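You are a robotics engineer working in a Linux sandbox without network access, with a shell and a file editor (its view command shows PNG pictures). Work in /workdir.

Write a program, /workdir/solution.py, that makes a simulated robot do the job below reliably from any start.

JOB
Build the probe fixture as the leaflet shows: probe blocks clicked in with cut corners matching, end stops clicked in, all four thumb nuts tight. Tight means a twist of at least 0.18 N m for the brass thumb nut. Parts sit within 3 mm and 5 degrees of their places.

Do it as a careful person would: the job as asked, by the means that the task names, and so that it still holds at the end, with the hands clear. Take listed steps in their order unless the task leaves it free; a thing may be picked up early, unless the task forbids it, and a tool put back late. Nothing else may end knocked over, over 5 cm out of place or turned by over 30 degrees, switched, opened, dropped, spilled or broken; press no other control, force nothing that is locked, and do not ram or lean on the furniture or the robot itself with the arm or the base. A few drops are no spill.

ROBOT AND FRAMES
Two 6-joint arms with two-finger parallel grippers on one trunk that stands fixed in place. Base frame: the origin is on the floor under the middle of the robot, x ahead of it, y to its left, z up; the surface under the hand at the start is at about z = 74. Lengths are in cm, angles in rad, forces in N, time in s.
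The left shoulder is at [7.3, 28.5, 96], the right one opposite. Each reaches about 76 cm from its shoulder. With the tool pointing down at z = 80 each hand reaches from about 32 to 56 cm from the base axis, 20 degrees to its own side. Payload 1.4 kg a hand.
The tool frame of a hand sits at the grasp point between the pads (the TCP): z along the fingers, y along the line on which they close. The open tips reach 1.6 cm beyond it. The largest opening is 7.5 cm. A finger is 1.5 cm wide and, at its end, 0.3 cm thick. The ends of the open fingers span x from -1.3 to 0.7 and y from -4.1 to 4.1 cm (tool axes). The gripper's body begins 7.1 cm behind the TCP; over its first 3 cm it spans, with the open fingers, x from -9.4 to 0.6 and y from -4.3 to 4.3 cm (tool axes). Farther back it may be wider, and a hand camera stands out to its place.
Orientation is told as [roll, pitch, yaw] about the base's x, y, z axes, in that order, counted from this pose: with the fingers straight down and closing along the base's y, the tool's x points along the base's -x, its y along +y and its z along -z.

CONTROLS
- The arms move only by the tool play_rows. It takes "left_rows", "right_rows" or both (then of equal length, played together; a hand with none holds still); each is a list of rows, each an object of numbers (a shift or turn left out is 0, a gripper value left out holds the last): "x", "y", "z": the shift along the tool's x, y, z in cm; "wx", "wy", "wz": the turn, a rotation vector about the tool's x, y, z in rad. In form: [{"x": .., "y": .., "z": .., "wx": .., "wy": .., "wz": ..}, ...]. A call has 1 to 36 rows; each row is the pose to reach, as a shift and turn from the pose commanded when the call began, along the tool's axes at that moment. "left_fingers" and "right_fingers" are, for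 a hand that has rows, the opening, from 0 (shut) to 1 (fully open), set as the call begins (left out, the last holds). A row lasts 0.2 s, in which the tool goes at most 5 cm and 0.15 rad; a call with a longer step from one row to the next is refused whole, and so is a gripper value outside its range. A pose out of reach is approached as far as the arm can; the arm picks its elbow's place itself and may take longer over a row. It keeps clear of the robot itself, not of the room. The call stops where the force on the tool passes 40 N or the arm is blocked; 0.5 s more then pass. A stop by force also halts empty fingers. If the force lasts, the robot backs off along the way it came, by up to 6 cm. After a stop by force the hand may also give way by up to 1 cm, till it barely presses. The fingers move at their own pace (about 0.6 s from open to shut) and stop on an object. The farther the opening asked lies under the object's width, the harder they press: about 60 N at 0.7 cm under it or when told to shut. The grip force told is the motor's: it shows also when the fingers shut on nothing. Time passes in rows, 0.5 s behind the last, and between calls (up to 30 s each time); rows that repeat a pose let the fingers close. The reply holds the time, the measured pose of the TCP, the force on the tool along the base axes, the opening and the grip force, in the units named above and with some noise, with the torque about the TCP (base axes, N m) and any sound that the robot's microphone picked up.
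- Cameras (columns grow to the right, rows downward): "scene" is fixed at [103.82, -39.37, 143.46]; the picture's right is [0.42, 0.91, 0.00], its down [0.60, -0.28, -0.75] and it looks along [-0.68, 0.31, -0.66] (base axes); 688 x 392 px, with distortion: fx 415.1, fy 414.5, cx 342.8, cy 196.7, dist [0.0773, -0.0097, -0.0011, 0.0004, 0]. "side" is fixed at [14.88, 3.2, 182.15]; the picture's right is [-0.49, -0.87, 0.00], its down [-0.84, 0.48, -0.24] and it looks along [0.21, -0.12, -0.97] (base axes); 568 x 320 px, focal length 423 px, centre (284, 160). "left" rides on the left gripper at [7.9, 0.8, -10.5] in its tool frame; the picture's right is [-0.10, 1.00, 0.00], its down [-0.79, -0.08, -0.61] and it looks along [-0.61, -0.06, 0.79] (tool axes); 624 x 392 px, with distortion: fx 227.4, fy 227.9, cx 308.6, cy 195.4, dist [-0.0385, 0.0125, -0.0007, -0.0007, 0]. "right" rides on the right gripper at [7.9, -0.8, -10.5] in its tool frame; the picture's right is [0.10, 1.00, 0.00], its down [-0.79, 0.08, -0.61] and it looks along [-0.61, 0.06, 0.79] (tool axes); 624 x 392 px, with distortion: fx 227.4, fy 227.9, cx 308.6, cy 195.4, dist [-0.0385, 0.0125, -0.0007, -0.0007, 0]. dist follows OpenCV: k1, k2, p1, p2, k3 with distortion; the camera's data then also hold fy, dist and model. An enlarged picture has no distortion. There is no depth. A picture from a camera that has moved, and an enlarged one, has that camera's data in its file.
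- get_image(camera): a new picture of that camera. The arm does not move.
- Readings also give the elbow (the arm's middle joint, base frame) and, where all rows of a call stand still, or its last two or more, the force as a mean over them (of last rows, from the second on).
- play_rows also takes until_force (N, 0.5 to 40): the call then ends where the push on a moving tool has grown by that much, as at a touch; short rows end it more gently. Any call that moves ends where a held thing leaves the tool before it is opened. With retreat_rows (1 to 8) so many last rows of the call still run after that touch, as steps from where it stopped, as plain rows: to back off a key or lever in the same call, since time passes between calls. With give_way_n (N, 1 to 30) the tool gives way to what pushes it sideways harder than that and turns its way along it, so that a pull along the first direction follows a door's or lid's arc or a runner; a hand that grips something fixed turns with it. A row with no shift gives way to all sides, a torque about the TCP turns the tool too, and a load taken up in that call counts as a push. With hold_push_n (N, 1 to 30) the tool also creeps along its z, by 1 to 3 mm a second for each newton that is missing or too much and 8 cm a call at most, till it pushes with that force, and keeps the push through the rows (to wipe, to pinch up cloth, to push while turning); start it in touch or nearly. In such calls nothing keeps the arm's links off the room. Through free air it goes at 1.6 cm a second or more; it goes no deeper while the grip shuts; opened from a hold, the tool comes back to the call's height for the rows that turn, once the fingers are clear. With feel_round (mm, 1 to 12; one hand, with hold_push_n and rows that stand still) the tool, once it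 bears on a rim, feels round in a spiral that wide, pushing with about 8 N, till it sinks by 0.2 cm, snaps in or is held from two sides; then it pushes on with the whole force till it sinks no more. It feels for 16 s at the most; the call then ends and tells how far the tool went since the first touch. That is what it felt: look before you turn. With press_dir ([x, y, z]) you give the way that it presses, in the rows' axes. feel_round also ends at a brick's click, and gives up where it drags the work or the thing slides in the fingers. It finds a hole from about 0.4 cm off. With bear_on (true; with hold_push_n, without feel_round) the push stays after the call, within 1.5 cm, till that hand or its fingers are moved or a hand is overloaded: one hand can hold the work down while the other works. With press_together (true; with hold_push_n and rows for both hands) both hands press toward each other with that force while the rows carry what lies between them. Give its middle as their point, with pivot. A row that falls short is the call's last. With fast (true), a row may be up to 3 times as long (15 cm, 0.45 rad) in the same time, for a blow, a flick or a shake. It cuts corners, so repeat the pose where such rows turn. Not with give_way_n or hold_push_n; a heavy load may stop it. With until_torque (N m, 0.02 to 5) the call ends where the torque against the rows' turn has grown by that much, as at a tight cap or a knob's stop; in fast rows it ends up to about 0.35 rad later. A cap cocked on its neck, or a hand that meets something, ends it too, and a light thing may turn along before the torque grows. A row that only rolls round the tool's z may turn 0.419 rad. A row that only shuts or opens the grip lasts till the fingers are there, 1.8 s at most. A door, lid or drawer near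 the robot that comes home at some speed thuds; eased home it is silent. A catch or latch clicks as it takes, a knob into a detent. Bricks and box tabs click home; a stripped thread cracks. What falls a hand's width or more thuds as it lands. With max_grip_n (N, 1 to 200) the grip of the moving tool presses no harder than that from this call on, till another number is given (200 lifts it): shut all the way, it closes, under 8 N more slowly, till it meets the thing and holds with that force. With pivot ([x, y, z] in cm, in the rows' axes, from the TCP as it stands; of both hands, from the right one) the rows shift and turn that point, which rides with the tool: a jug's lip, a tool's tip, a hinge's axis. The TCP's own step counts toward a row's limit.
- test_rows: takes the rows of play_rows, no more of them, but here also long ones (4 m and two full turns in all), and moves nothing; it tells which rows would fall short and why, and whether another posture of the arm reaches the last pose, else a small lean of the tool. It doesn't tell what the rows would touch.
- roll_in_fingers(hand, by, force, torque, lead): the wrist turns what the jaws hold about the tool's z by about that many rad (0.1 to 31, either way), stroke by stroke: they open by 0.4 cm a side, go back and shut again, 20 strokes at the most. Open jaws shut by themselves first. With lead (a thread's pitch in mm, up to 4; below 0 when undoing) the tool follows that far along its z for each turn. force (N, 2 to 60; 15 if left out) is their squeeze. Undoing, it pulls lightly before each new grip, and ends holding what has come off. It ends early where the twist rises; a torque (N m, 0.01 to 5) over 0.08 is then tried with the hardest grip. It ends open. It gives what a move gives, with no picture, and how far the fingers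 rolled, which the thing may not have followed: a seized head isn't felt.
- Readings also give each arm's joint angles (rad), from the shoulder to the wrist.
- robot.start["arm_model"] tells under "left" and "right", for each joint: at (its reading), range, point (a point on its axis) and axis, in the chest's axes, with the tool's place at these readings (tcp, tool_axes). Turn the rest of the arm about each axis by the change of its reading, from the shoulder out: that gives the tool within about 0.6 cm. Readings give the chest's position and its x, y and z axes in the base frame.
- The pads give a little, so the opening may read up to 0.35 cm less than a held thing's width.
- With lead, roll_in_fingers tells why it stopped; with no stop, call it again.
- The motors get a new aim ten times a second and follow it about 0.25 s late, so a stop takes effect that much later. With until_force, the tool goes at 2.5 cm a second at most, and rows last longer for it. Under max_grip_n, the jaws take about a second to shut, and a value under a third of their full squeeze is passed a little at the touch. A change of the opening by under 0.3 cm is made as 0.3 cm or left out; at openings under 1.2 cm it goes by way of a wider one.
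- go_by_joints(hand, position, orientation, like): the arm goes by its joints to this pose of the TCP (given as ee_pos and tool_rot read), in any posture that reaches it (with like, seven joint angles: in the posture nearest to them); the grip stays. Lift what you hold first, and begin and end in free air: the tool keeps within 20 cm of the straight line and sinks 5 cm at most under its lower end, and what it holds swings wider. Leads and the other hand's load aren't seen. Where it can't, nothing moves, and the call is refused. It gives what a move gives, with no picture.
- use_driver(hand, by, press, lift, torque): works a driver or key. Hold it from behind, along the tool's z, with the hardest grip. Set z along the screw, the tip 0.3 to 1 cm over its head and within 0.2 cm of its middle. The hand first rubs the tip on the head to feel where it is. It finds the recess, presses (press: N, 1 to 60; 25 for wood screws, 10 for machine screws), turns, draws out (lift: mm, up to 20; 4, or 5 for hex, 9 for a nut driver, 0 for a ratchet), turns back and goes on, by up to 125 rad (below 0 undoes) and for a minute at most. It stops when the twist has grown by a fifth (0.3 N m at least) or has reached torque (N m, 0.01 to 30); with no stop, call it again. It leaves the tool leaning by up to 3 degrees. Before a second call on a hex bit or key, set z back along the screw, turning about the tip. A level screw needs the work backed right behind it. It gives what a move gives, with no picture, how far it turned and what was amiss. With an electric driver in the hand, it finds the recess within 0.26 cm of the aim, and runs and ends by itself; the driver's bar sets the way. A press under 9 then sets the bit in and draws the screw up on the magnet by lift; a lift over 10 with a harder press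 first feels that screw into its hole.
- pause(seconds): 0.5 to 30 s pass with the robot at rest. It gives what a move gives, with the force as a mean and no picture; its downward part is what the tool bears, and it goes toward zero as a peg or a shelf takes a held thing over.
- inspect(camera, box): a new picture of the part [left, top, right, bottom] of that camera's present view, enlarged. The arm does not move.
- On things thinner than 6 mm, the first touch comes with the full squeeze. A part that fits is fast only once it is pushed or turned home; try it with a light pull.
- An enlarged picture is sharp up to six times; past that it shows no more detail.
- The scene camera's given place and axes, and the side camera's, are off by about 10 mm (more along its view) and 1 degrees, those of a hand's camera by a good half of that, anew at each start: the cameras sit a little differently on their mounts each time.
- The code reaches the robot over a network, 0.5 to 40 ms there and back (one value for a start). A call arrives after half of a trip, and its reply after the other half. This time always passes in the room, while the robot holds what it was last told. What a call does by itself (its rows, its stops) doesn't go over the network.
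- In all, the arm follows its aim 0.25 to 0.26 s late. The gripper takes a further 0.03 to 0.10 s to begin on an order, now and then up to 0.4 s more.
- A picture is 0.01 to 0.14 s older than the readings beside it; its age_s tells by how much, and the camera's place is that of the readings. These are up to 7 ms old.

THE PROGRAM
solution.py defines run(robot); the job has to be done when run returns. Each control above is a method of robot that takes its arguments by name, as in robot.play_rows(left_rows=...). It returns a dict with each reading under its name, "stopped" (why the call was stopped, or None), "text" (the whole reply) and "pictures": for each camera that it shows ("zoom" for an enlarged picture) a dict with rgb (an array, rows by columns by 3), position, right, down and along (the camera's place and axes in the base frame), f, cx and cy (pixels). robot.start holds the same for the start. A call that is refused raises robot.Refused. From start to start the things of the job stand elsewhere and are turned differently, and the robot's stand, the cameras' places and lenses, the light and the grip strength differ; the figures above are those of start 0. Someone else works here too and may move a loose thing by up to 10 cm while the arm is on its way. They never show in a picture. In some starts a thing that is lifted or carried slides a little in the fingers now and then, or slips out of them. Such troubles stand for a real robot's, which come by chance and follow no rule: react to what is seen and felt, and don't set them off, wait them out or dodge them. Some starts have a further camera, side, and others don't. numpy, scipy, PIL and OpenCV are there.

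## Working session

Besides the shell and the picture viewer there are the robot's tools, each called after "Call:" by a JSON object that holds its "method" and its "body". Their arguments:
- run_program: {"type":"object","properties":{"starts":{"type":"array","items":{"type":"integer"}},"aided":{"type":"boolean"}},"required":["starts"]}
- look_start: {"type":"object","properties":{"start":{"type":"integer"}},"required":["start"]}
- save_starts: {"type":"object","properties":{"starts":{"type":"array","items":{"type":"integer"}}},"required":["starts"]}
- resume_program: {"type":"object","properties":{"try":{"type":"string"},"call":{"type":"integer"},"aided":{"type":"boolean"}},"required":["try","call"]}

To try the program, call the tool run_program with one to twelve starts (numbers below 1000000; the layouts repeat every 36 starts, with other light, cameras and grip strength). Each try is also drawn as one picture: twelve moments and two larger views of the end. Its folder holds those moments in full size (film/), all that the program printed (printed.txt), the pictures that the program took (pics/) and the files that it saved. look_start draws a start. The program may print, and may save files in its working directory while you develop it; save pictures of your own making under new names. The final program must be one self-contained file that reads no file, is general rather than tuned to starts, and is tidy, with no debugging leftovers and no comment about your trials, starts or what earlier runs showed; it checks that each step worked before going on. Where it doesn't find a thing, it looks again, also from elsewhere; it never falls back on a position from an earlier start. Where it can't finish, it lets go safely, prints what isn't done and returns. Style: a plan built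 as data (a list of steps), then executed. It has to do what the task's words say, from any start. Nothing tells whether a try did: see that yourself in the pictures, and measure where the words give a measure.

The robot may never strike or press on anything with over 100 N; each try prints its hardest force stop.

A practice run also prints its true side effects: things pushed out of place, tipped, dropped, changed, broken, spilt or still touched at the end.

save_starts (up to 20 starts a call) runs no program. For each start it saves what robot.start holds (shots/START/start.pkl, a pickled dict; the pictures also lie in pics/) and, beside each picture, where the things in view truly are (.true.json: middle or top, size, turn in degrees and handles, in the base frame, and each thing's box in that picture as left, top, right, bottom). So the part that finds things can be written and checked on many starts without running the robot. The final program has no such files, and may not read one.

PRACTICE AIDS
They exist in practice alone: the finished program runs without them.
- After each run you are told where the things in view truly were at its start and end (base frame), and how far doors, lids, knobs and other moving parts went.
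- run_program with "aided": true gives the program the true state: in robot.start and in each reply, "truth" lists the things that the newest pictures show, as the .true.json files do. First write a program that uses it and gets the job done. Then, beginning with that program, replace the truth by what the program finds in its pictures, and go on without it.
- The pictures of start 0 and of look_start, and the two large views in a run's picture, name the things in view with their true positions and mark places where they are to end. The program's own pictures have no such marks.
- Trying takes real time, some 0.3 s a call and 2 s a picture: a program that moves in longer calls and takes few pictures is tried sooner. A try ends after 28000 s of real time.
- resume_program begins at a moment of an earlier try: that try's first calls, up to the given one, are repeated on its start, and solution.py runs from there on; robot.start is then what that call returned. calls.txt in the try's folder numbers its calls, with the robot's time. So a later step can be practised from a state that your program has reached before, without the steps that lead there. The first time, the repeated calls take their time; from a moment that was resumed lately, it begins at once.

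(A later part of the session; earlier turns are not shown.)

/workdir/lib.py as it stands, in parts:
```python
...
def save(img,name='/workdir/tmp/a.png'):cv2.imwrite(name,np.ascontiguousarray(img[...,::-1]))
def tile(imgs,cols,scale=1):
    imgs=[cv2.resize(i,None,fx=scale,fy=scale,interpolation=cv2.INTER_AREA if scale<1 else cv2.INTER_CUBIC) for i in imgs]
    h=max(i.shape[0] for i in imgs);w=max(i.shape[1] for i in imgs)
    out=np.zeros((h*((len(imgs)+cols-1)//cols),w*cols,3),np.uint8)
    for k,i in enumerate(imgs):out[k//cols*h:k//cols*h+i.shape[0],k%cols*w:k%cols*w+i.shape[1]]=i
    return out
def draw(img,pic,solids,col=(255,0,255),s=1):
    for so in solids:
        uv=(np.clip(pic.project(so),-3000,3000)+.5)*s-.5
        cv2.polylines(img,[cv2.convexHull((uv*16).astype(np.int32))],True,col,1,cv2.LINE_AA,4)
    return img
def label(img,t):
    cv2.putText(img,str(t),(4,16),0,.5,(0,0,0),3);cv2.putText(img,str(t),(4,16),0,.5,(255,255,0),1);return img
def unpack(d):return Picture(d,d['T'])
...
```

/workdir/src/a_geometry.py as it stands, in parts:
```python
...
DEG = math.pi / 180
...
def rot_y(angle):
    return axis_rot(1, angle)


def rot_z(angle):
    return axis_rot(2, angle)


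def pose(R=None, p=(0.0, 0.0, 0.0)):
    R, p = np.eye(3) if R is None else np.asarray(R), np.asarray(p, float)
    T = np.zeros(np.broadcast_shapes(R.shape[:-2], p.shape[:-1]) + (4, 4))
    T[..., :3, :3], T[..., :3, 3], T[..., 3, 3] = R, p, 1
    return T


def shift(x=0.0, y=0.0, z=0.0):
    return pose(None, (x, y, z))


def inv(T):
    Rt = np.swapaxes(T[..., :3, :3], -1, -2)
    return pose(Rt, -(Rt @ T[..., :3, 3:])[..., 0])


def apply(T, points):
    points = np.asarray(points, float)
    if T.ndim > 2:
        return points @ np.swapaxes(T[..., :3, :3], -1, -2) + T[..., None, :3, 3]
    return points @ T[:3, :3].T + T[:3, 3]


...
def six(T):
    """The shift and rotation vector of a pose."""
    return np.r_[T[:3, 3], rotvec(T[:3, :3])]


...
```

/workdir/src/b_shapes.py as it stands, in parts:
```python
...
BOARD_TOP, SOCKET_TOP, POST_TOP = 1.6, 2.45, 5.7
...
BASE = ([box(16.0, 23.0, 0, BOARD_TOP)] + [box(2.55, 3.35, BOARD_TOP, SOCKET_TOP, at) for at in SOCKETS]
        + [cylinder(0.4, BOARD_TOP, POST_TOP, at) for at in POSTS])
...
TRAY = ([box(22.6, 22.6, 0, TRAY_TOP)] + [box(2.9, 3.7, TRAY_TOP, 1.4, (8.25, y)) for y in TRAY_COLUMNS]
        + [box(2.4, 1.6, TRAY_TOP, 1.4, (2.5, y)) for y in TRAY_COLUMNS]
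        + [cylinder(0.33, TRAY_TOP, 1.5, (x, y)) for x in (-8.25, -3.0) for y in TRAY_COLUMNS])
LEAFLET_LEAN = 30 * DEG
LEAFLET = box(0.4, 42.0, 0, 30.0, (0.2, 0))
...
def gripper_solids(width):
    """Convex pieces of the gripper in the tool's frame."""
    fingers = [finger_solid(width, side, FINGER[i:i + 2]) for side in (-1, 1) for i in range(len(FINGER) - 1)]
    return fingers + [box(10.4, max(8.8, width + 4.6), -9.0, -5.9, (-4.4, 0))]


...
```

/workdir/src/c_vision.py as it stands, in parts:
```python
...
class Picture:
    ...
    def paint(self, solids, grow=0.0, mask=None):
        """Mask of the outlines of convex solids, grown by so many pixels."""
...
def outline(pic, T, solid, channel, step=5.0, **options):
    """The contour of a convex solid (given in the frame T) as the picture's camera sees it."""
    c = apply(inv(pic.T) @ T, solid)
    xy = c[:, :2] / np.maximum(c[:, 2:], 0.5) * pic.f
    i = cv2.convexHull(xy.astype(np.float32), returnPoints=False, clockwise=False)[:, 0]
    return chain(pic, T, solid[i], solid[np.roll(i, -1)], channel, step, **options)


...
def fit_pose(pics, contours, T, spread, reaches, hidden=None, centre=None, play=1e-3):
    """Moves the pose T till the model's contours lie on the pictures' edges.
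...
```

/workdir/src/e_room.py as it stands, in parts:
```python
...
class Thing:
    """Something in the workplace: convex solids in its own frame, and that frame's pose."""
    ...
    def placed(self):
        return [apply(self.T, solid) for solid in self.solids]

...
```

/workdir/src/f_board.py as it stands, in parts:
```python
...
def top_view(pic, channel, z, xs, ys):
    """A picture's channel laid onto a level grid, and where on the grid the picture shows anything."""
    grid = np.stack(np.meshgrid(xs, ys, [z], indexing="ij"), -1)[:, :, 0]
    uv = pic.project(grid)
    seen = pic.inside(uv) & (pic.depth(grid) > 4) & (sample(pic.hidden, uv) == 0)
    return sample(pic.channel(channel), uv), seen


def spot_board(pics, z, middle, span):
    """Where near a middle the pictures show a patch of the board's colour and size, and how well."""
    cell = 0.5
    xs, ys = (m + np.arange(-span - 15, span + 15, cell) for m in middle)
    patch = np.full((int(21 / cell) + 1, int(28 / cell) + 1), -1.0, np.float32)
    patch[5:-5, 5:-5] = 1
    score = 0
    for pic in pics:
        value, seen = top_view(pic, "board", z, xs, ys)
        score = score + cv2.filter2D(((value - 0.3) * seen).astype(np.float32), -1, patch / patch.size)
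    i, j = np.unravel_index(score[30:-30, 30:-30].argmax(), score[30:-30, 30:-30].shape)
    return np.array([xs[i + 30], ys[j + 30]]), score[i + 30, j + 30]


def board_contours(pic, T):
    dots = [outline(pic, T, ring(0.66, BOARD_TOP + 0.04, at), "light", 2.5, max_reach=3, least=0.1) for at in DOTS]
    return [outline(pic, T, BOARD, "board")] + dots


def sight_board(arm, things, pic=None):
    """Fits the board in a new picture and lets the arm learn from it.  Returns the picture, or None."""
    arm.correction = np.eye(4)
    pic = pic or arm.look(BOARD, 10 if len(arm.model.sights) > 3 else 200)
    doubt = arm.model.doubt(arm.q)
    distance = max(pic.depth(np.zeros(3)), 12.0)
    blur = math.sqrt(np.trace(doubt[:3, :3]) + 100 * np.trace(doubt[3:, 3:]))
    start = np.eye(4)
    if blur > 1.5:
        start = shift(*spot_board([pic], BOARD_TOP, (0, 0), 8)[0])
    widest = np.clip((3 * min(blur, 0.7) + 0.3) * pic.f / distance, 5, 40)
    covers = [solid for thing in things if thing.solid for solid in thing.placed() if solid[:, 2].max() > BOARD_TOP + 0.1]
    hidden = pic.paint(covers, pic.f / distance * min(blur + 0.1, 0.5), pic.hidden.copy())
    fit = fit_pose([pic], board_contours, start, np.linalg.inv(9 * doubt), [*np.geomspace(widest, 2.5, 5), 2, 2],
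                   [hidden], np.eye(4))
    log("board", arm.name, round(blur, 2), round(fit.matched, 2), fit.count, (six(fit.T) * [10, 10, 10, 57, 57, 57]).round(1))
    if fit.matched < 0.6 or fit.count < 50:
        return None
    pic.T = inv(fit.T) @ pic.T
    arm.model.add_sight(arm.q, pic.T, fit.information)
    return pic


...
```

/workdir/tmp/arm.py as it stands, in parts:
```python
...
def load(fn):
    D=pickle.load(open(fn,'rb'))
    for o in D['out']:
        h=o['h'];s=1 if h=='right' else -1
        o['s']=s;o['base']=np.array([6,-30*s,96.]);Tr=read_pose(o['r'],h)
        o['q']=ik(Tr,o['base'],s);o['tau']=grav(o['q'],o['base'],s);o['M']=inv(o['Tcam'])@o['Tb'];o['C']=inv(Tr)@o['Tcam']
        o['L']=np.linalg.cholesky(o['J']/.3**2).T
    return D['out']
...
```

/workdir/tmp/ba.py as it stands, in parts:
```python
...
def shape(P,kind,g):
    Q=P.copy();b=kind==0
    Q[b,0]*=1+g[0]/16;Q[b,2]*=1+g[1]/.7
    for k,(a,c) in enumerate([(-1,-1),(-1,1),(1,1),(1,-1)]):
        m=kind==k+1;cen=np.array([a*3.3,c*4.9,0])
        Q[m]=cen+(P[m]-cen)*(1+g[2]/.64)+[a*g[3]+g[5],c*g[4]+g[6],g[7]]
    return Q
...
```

View /workdir/tmp/a.png

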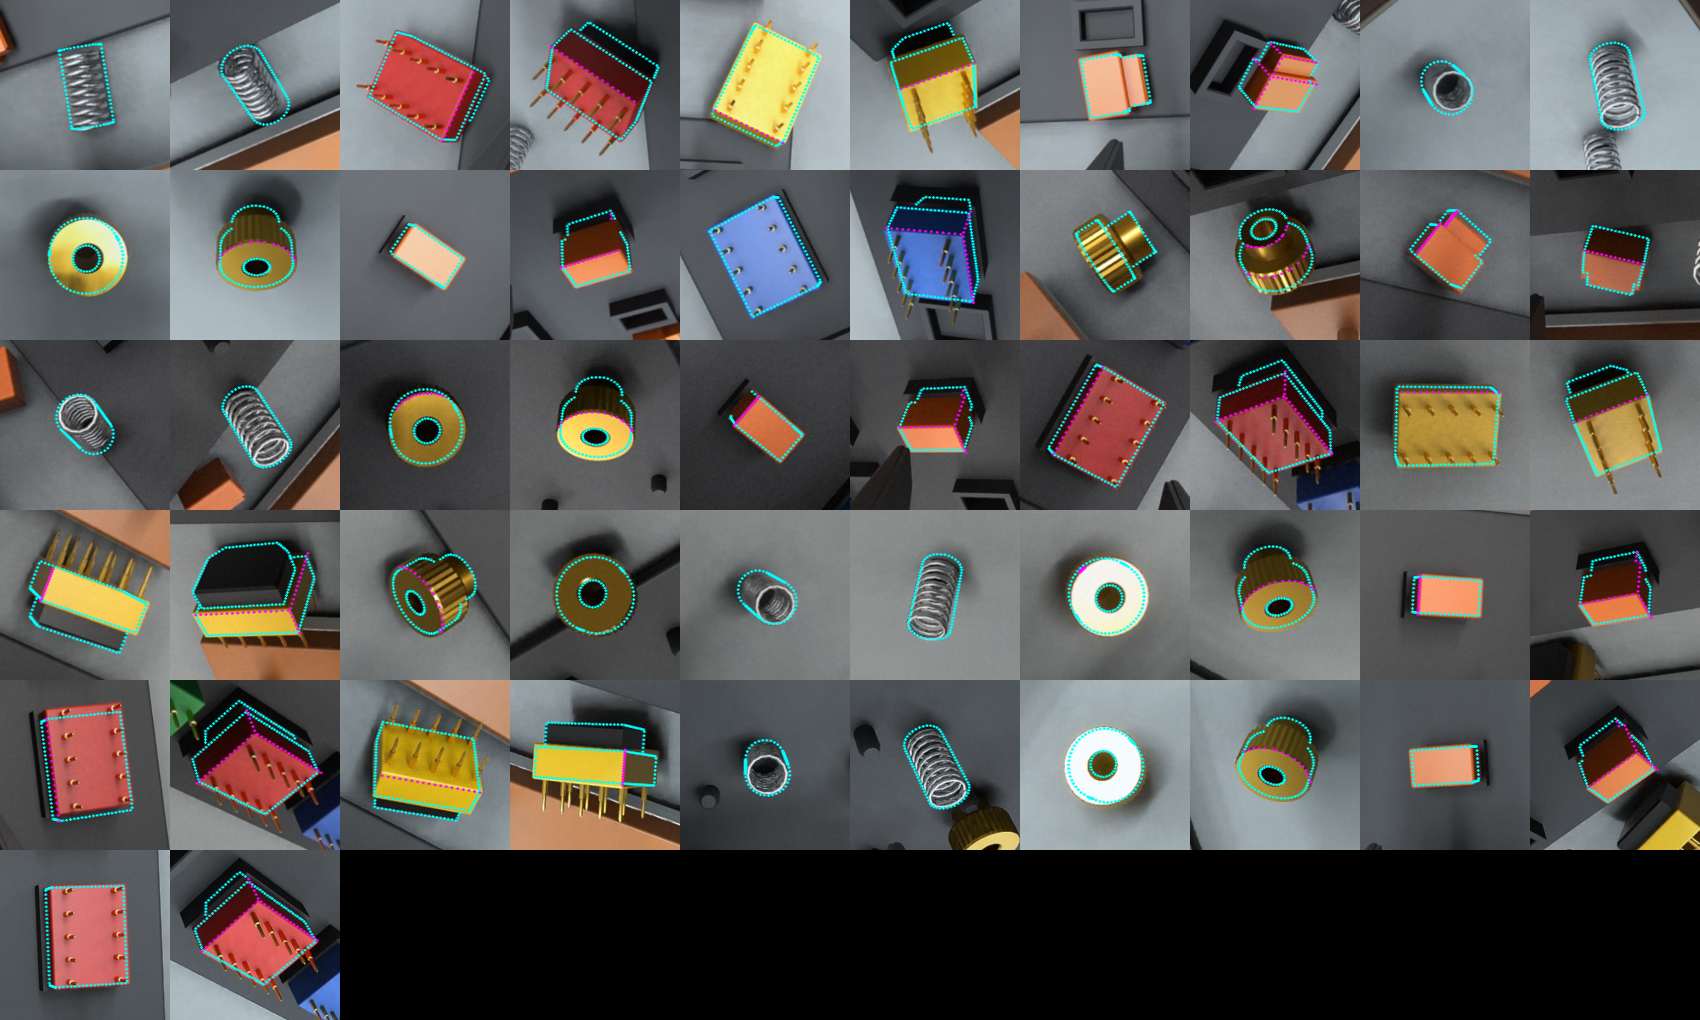

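```bash
cd /workdir && python3 - <<'E'
s=open('src/f_board.py').read()
a=s.index('def spot_board');b=s.index('def board_contours')
s=s[:a]+'''def spot(pics, channel, z, pattern, middle, span, yaws=(0.0,)):
    """The pose near a middle at which a pattern of weighted rectangles best matches the pictures' top views."""
    cell, rim = 0.4, 60
    xs, ys = (m + cell * np.arange(-int(s / cell) - rim, int(s / cell) + rim + 1) for m, s in zip(middle, span))
    total = np.zeros((len(xs), len(ys)), np.float32)
    for pic in pics:
        value, seen = top_view(pic, channel, z, xs, ys)
        if seen.sum() > 200:
            total += np.clip(value - np.median(value[seen]), -0.6, 1.2) * seen
    grid = np.stack(np.meshgrid(*[cell * np.arange(-rim, rim + 1)] * 2, [0], indexing="ij"), -1)[:, :, 0]
    results = []
    for yaw in yaws:
        local, kernel = grid @ rot_z(yaw), np.zeros(grid.shape[:2], np.float32)
        for size_x, size_y, x, weight in pattern:
            kernel[(np.abs(local[..., 0] - x) < size_x / 2) & (np.abs(local[..., 1]) < size_y / 2)] = weight
        _, score, _, (j, i) = cv2.minMaxLoc(cv2.matchTemplate(total, kernel, cv2.TM_CCORR))
        results.append((score, pose(rot_z(yaw), (xs[i + rim], ys[j + rim], 0))))
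    return max(results, key=lambda result: result[0])[1]


BOARD_PATTERN = [(21, 28, 0, -1), (16, 23, 0, 1)]
TRAY_PATTERN = [(26, 26, 0, -1), (22.6, 22.6, 0, 1), (16, 16, 0, 0.2)]
PLATE_PATTERN = [(18, 25, 0, 0.5), (14.6, 21.4, 0, -0.7), (2.6, 7.8, -3.3, 0), (2.6, 7.8, 3.3, 0), (1.6, 7, 0, 4)]
LEAFLET_PATTERN = [(7, 47, 0.5, 0.4), (3, 42, 2, -1), (0.9, 42, 0, 2)]


'''+s[b:]
s=s.replace("start = shift(*spot_board([pic], BOARD_TOP, (0, 0), 8)[0])","start = spot([pic], \"board\", BOARD_TOP, BOARD_PATTERN, (0, 0), (8, 8))")
open('src/f_board.py','w').write(s)
E
cat > tmp/ttray.py <<'E'
exec(open('lib.py').read())
ims=[]
for s in (7,16,22,10,26,35):
    M=pickle.load(open(f'runs/014_start{s}/meas.pkl','rb'))[:10]
    P=[unpack(m) for m in M]
    for p,m in zip(P,M):p.paint([apply(m['tool'],x) for x in gripper_solids(7.5)],p.f*.01,p.hidden)
    Tt=spot(P,'dark',.7,TRAY_PATTERN,(0,-27),(12,10),np.arange(-8,9,2)*DEG)
    Tl=spot(P,'dark',.2,LEAFLET_PATTERN,(19,0),(7,10),np.arange(-12,12.1,1)*DEG)
    print(s,six(Tt)[[0,1,5]]*[1,1,57],six(Tl)[[0,1,5]]*[1,1,57])
    for k,p in enumerate(P):
        h=p.paint(Thing('',BASE,np.eye(4)).placed(),3,p.hidden.copy())
        fb=fit_pose([p],board_contours,np.eye(4),[.5,.5,.5,.02,.02,.02],(8,5,3,2,2))
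        ok=fb.count>100 and fb.matched>.7
        f=fit_pose([p],lambda p,T:[outline(p,T,TRAY[0],'dark',least=.25)],Tt,[1,1,.5,.02,.02,.05],(p.f/25,p.f/50,5,3,2,2),[h])
        if s in (7,22) and f.count>60:print('  ',k,round(f.matched,2),f.count,six(f.T)*[1,1,1,57,57,57],'| board',(six(fb.T)*[1,1,1,57,57,57],six(inv(fb.T)@f.T)*[1,1,1,57,57,57]) if ok else '')
        if k in (1,8):
            ims.append(label(draw(draw(p.rgb.copy(),p,[apply(f.T,x) for x in TRAY]),p,[apply(Tl@pose(rot_y(LEAFLET_LEAN)),LEAFLET)],(0,255,0)),s))
save(tile(ims[:9],3,.9))
E
rm -f tmp/a.png; OMP_NUM_THREADS=1 python3 tmp/ttray.py
```

```text
7 [ -2.  -27.8   0. ] [16.6 -1.2  0. ]
   0 0.83 95 [ -2.03 -27.75  -0.11   0.23   0.05   0.38] | board 
   1 0.88 143 [ -2.02 -27.53   0.18   0.1    1.75   0.27] | board 
   2 0.88 84 [ -2.31 -27.73   0.28  -0.03   0.1   -0.1 ] | board (array([ 0.11,  0.17, -0.14, -0.37, -0.13, -0.15]), array([ -2.34, -27.91,   0.25,   0.34,   0.23,   0.05]))
   3 0.87 131 [ -2.3  -27.72   0.28  -0.01   0.09  -0.14] | board 
   5 0.98 91 [ -2.1  -27.77  -0.14   0.12   0.23  -0.11] | board 
   8 0.95 113 [ -1.95 -27.5   -0.02  -1.45  -0.19   0.43] | board (array([ 0.07, -0.07, -0.21, -0.13, -0.51, -0.07]), array([ -1.99, -27.42,   0.14,  -1.32,   0.32,   0.5 ]))
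   9 0.9 78 [ -2.12 -27.5   -0.02   0.17   0.03   0.03] | board (array([ 0.07, -0.07, -0.2 , -0.17, -0.49, -0.1 ]), array([ -2.14, -27.44,   0.12,   0.34,   0.52,   0.13]))
16 [ -2.4 -27.8   0. ] [15.   -3.2  -4.97]
22 [ -2.4 -27.8   0. ] [15.4  -4.    3.98]
   0 0.84 87 [ -2.13 -27.63   0.12  -0.38   0.29   0.19] | board 
   1 0.72 140 [ -2.18 -27.81   0.42  -1.28   1.32  -0.37] | board 
   2 0.98 88 [ -2.17 -28.17   0.04  -0.43  -0.07  -0.05] | board 
   3 0.98 95 [ -2.2  -28.17   0.06  -0.35  -0.23   0.02] | board 
   8 1.0 97 [ -1.86 -27.43   0.19  -1.48   0.45   0.56] | board (array([-0.01, -0.01, -0.05, -0.26, -0.25,  0.32]), array([ -2.  , -27.41,   0.12,  -1.22,   0.7 ,   0.24]))
   9 1.0 91 [ -1.93 -27.45  -0.06  -0.03  -0.02   0.31] | board (array([-0.  ,  0.  , -0.07, -0.38, -0.49,  0.23]), array([ -2.04, -27.44,  -0.16,   0.35,   0.46,   0.08]))
10 [ -2.  -27.4   0. ] [15.   4.4  0. ]
26 [ -1.6 -28.6   0. ] [15.  -1.6  0. ]
35 [ -2. -29.   0.] [16.2   2.8  -6.96]
```

View /workdir/tmp/a.png

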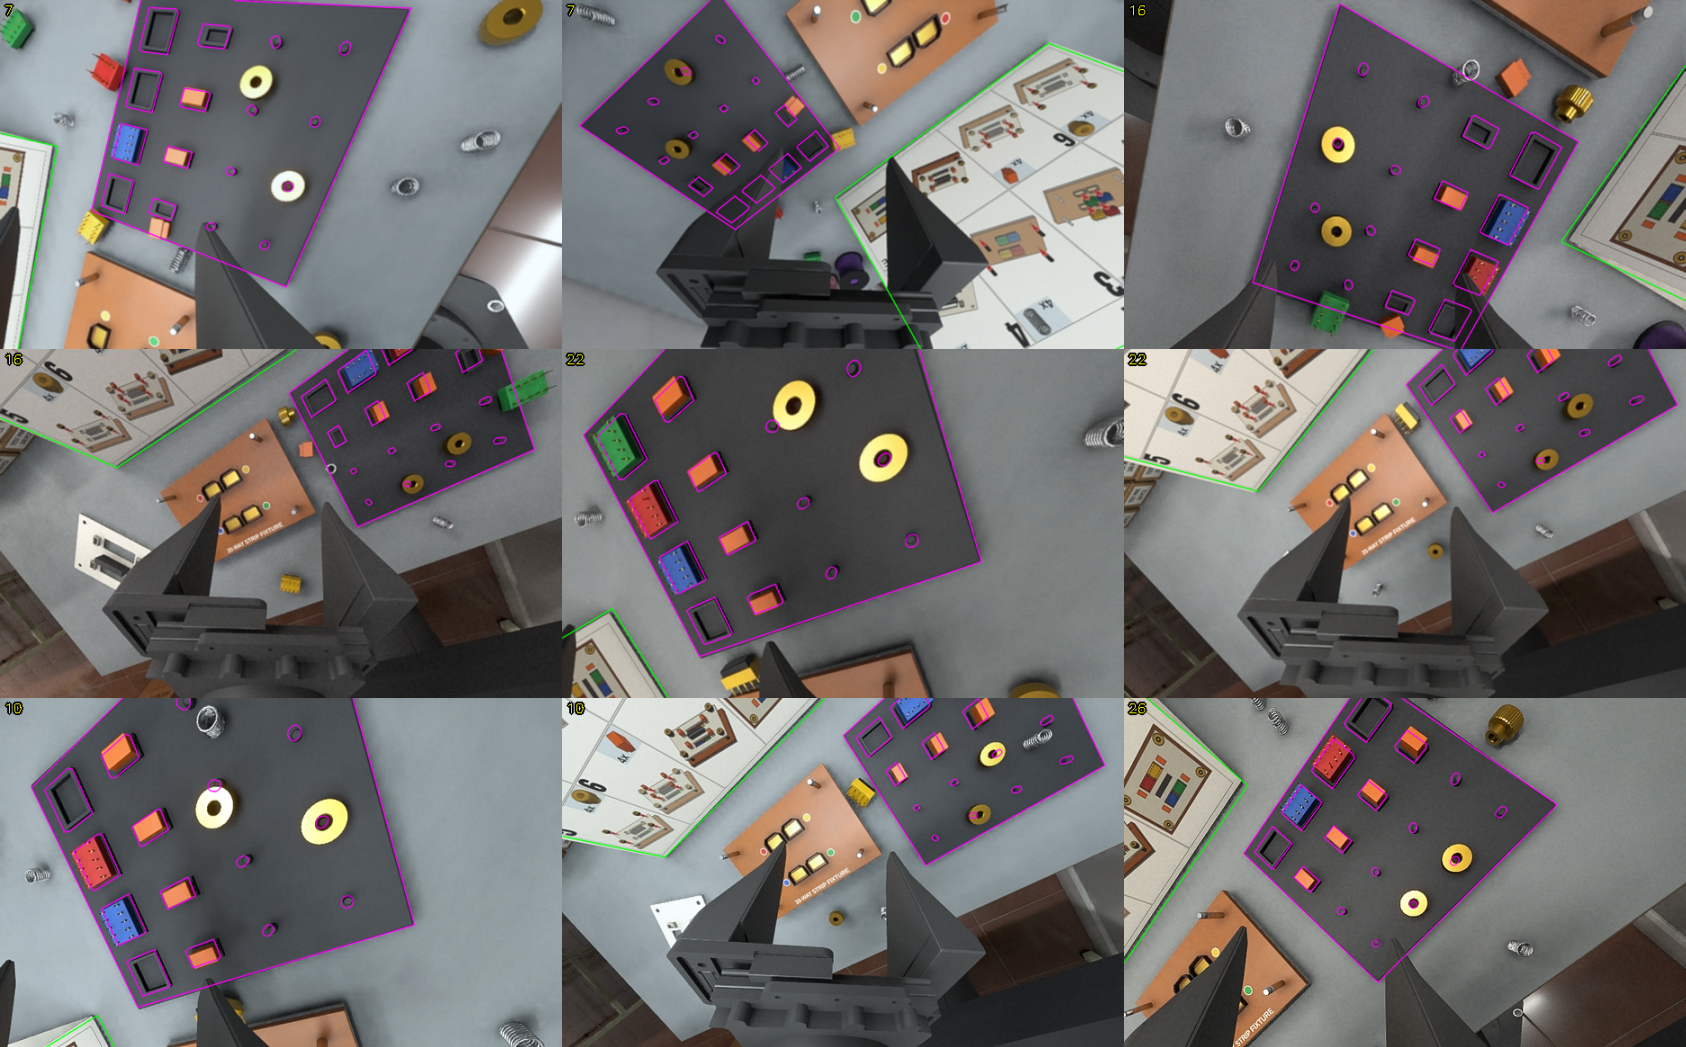

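```bash
cd /workdir && ls -la . src exp && wc -l src/* exp/* && cat src/a_geometry.py src/b_shapes.py
```

```text
.:
total 108
drwxr-xr-x 11 agent agent  4096 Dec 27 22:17 .
drwxr-xr-x 22 root  root   4096 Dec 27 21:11 ..
drwxr-xr-x  2 agent agent  4096 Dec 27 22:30 __pycache__
-rwxr-xr-x  1 agent agent   131 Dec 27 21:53 build.sh
drwxr-xr-x  2 agent agent  4096 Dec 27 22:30 exp
-rw-r--r--  1 agent agent  2486 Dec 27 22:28 lib.py
-rw-r--r--  1 agent agent   629 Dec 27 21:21 mont.py
drwxr-xr-x  2 agent agent  4096 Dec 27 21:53 old
drwxr-xr-x  2 agent agent  4096 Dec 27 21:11 pics
drwxr-xr-x 23 agent agent  4096 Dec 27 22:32 runs
drwxr-xr-x 50 agent agent  4096 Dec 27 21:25 shots
-rw-r--r--  1 agent agent 45714 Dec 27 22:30 solution.py
drwxr-xr-x  2 agent agent  4096 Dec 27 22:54 src
drwxr-xr-x  3 agent agent  4096 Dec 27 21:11 start0
drwxr-xr-x  2 agent agent  4096 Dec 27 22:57 tmp

exp:
total 48
drwxr-xr-x  2 agent agent 4096 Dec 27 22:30 .
drwxr-xr-x 11 agent agent 4096 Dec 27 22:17 ..
-rw-r--r--  1 agent agent 3154 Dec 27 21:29 calib.py
-rw-r--r--  1 agent agent 1958 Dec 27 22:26 common.py
-rw-r--r--  1 agent agent 1398 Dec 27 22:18 dev.py
-rw-r--r--  1 agent agent 2212 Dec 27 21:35 geo.py
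-rw-r--r--  1 agent agent 1423 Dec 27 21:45 grip.py
-rw-r--r--  1 agent agent 1781 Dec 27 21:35 hand.py
-rw-r--r--  1 agent agent 1159 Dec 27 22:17 meas.py
-rw-r--r--  1 agent agent 1319 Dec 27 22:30 meas2.py
-rw-r--r--  1 agent agent 1330 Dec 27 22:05 prec.py
-rw-r--r--  1 agent agent  124 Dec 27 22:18 tail.py

src:
total 80
drwxr-xr-x  2 agent agent  4096 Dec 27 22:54 .
drwxr-xr-x 11 agent agent  4096 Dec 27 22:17 ..
-rw-r--r--  1 agent agent  5255 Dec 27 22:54 a_geometry.py
-rw-r--r--  1 agent agent  3629 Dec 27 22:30 b_shapes.py
-rw-r--r--  1 agent agent 12778 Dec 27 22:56 c_vision.py
-rw-r--r--  1 agent agent 14211 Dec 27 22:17 d_arm.py
-rw-r--r--  1 agent agent  4972 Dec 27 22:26 e_room.py
-rw-r--r--  1 agent agent  5629 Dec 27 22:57 f_board.py
-rw-r--r--  1 agent agent 11098 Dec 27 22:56 g_parts.py
  169 src/a_geometry.py
   68 src/b_shapes.py
  269 src/c_vision.py
  283 src/d_arm.py
   96 src/e_room.py
  105 src/f_board.py
  215 src/g_parts.py
   68 exp/calib.py
   35 exp/common.py
   35 exp/dev.py
   36 exp/geo.py
   22 exp/grip.py
   40 exp/hand.py
   19 exp/meas.py
   22 exp/meas2.py
   26 exp/prec.py
    7 exp/tail.py
 1515 total
"""Builds the probe fixture: probe blocks, springs, floating plate, thumb nuts, end stops.

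All work is done in the frame of the fixture's base board: origin on the table under the board's
middle, x away from the robot, y to its left, z up; lengths in cm.  Each arm calibrates itself
against the board with its hand camera, finds the parts by fitting their shapes to pictures, and
plans grasps (with regrasps on the table where needed) against a height map of the workplace.
"""
import copy
import functools
import itertools
import math
from dataclasses import dataclass, field, replace

import cv2
import numpy as np
from scipy.spatial import ConvexHull
from scipy.spatial.transform import Rotation

cv2.setNumThreads(1)

# ---------------------------------------------------------------- geometry

UP = np.array([0.0, 0.0, 1.0])
TOOL_DOWN = np.diag([-1.0, 1.0, -1.0])
DEG = math.pi / 180


class Trouble(Exception):
    """A step did not work out; it may be tried again."""


def norm(v):
    return np.linalg.norm(v, axis=-1)


def unit(v):
    v = np.asarray(v, float)
    return v / (norm(v)[..., None] + 1e-12)


def rot(v):
    return cv2.Rodrigues(np.asarray(v, float).reshape(3, 1))[0]


def rotvec(R):
    return Rotation.from_matrix(R).as_rotvec()


def axis_rot(axis, angle):
    """Rotation about a coordinate axis (0, 1, 2); the angle may be an array."""
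    angle = np.asarray(angle, float)
    i, j = (axis + 1) % 3, (axis + 2) % 3
    R = np.zeros(angle.shape + (3, 3))
    R[..., axis, axis] = 1
    R[..., i, i] = R[..., j, j] = np.cos(angle)
    R[..., j, i] = np.sin(angle)
    R[..., i, j] = -R[..., j, i]
    return R


def rot_x(angle):
    return axis_rot(0, angle)


def rot_y(angle):
    return axis_rot(1, angle)


def rot_z(angle):
    return axis_rot(2, angle)


def pose(R=None, p=(0.0, 0.0, 0.0)):
    R, p = np.eye(3) if R is None else np.asarray(R), np.asarray(p, float)
    T = np.zeros(np.broadcast_shapes(R.shape[:-2], p.shape[:-1]) + (4, 4))
    T[..., :3, :3], T[..., :3, 3], T[..., 3, 3] = R, p, 1
    return T


def shift(x=0.0, y=0.0, z=0.0):
    return pose(None, (x, y, z))


def inv(T):
    Rt = np.swapaxes(T[..., :3, :3], -1, -2)
    return pose(Rt, -(Rt @ T[..., :3, 3:])[..., 0])


def apply(T, points):
    points = np.asarray(points, float)
    if T.ndim > 2:
        return points @ np.swapaxes(T[..., :3, :3], -1, -2) + T[..., None, :3, 3]
    return points @ T[:3, :3].T + T[:3, 3]


def motion(x):
    """The pose for a shift and a rotation vector."""
    return pose(rot(x[3:]), x[:3])


def six(T):
    """The shift and rotation vector of a pose."""
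    return np.r_[T[:3, 3], rotvec(T[:3, :3])]


def about(point, R):
    """The motion that turns by R about a point."""
    return pose(R, point - (R @ np.asarray(point, float)))


def turn_between(a, b):
    """The smallest rotation that takes direction a to direction b."""
    a, b = unit(a), unit(b)
    return rot(unit(np.cross(a, b)) * math.acos(np.clip(a @ b, -1, 1)))


def tilt_of(T):
    return math.acos(np.clip(T[2, 2], -1, 1))


def yaw_of(T):
    return math.atan2(T[1, 0], T[0, 0])


def box(size_x, size_y, z0, z1, at=(0.0, 0.0)):
    corners = ((-1, -1), (1, -1), (1, 1), (-1, 1))
    return np.array([[at[0] + a * size_x / 2, at[1] + b * size_y / 2, z] for z in (z0, z1) for a, b in corners])


def ring(radius, z, at=(0.0, 0.0), n=32):
    t = np.arange(n) * 2 * math.pi / n
    return np.c_[at[0] + radius * np.cos(t), at[1] + radius * np.sin(t), np.full(n, z)]


def cylinder(radius, z0, z1, at=(0.0, 0.0), n=32):
    return np.r_[ring(radius, z0, at, n), ring(radius, z1, at, n)]



class Hull:
    """The planes, sharp edges and evenly spread surface points of a convex solid."""
    known = {}

    @classmethod
    def of(cls, solid):
        key = solid.tobytes()
        return cls.known.get(key) or cls.known.setdefault(key, cls(solid))

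    def __init__(self, solid):
        hull = ConvexHull(solid)
        self.planes = np.unique(hull.equations.round(6), axis=0)
        i, k = np.nonzero(((hull.equations[:, None, :3] * hull.equations[hull.neighbors, :3]).sum(-1) < 0.5)
                          & (hull.neighbors > np.arange(len(hull.neighbors))[:, None]))
        self.edges = solid[np.stack([hull.simplices[i, (k + 1) % 3], hull.simplices[i, (k + 2) % 3]], 1)]
        self.sides = np.stack([hull.equations[i], hull.equations[hull.neighbors[i, k]]], 1)
        a, b, c = np.swapaxes(solid[hull.simplices], 0, 1)
        areas = np.cumsum(norm(np.cross(b - a, c - a))) / 2
        n = np.arange(1500)
        facet = np.searchsorted(areas, (n + 0.5) / len(n) * areas[-1])
        u, v = np.sqrt(n * 0.7548777 % 1)[:, None], (n * 0.5698403 % 1)[:, None]
        self.points = (1 - u) * a[facet] + u * (1 - v) * b[facet] + u * v * c[facet]
        self.normals = hull.equations[facet, :3] * areas[-1] / len(n)

    def hides(self, eye, points):
        """Whether the solid lies between the eye and each of the points."""
        a = points @ self.planes[:, :3].T + self.planes[:, 3] + 0.015
        b = self.planes[:, :3] @ eye + self.planes[:, 3] + 0.015
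        t = a / np.where(a == b, 1e-9, a - b)
        return np.where(a > 0, np.where(b > 0, 2, t), 0).max(-1) < np.where((a <= 0) & (b > 0), t, 1).min(-1)


# ---------------------------------------------------------------- shapes of the kit and the gripper

TABLE_HEIGHT = 74.0
BOARD_TOP, SOCKET_TOP, POST_TOP = 1.6, 2.45, 5.7
BOARD = box(16.0, 23.0, BOARD_TOP - 0.6, BOARD_TOP)
DOTS = [(-3.3, -4.9), (-3.3, 4.9), (3.3, -4.9), (3.3, 4.9)]
SOCKETS = [(-3.3, -1.95), (-3.3, 1.95), (3.3, -1.95), (3.3, 1.95)]
POSTS = [(5.8, 9.2), (5.8, -9.2), (-5.8, 9.2), (-5.8, -9.2)]
BASE = ([box(16.0, 23.0, 0, BOARD_TOP)] + [box(2.55, 3.35, BOARD_TOP, SOCKET_TOP, at) for at in SOCKETS]
        + [cylinder(0.4, BOARD_TOP, POST_TOP, at) for at in POSTS])

TRAY_TOP = 0.7
TRAY_COLUMNS = (-8.25, -2.75, 2.75, 8.25)
TRAY = ([box(22.6, 22.6, 0, TRAY_TOP)] + [box(2.9, 3.7, TRAY_TOP, 1.4, (8.25, y)) for y in TRAY_COLUMNS]
        + [box(2.4, 1.6, TRAY_TOP, 1.4, (2.5, y)) for y in TRAY_COLUMNS]
        + [cylinder(0.33, TRAY_TOP, 1.5, (x, y)) for x in (-8.25, -3.0) for y in TRAY_COLUMNS])

LEAFLET_LEAN = 30 * DEG
LEAFLET = box(0.4, 42.0, 0, 30.0, (0.2, 0))

PLATE_TOP = 0.6
POCKETS = [(3.3, 5.25), (3.3, -5.25), (-3.3, 5.25), (-3.3, -5.25)]
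PLATE = ([box(14.6, 21.4, 0, PLATE_TOP), box(1.35, 6.9, PLATE_TOP, 2.6)]
         + [box(2.06, 1.38, PLATE_TOP, 1.3, at) for at in POCKETS])

BLOCK_FOOT = np.array([[x, side * y, z] for z in (0, 0.75) for side in (-1, 1)
                       for x, y in ((-1.02, 1.43), (0.54, 1.43), (1.02, 0.95))])
BLOCK = [BLOCK_FOOT, box(2.6, 3.4, 0.75, 1.9), box(1.8, 3.1, 1.9, 3.0)]
SPRING = [cylinder(0.7, 0, 2.6)]
NUT = [cylinder(0.8, 0, 0.95), cylinder(1.28, 0.95, 2.0)]
STOP = [box(1.6, 0.9, 0, 0.7), box(2.1, 1.3, 0.7, 2.0)]

# A finger's sections from its end back: z, rear x, front x, thickness.
FINGER = np.array([[1.6, -0.8, 0.7, 0.28], [-1.0, -3.5, 0.65, 0.79], [-4.2, -7.5, 0.65, 2.15],
                   [-4.7, -9.55, 0.65, 2.25], [-7.1, -9.55, 0.65, 2.25]])
# The rim of a finger's end as its own camera sees it, from the outer face round to the rear edge.
FINGER_RIM = np.array([[0.62, 1.1, -1.7], [0.62, 0.79, -1.0], [0.68, 0.28, 1.6], [0.7, 0.0, 1.6],
                       [-0.58, 0.0, 1.6], [-1.6, 0.0, 0.5]])


def finger_solid(width, side, sections):
    return np.array([[x, side * (width / 2 + t), z] for z, rear, front, thick in sections
                     for x in (rear, front) for t in (0, thick)])


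def gripper_solids(width):
    """Convex pieces of the gripper in the tool's frame."""
    fingers = [finger_solid(width, side, FINGER[i:i + 2]) for side in (-1, 1) for i in range(len(FINGER) - 1)]
    return fingers + [box(10.4, max(8.8, width + 4.6), -9.0, -5.9, (-4.4, 0))]


@functools.lru_cache(maxsize=64)
def gripper_points(width):
    """Balls (places and radii, in the tool's frame) that stand for the gripper, its camera and the wrist."""
    balls = []
    for z in (1.6, 1.3, 1.0, 0.65, 0.3, -0.1, -0.6, -1.2, -1.9, -2.7, -3.7, -4.8, -6.0):
        rear, front, thick = (np.interp(-z, -FINGER[:, 0], column) for column in FINGER[:, 1:].T)
        radius = 0.0 if z > 0.5 else thick / 2
        xs = np.linspace(rear + radius, front - radius, int((front - rear) / max(0.35, 0.8 * thick)) + 2)
        balls += [(x, side * (width / 2 + t), z, radius) for x in xs for side in (-1, 1)
                  for t in {radius, thick - radius}]
    balls += [(x, y, -7.4, 1.5) for x in np.linspace(-8.4, -0.5, 5) for y in np.linspace(-3.4, 3.4, 5)]
    balls += [(-4.4, 0, z, radius) for z, radius in ((-11, 3.4), (-14, 3.6), (-17, 4.2), (-20.5, 4.4), (-24, 4.4))]
    balls += [(8.7, y, -11.4, 1.9) for y in (-0.8, 0.8)] + [(x, 0, -12.8, 1.9) for x in (0.5, 3.0, 5.5)]
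    balls = np.array(balls)
    return balls[:, :3], balls[:, 3]
```

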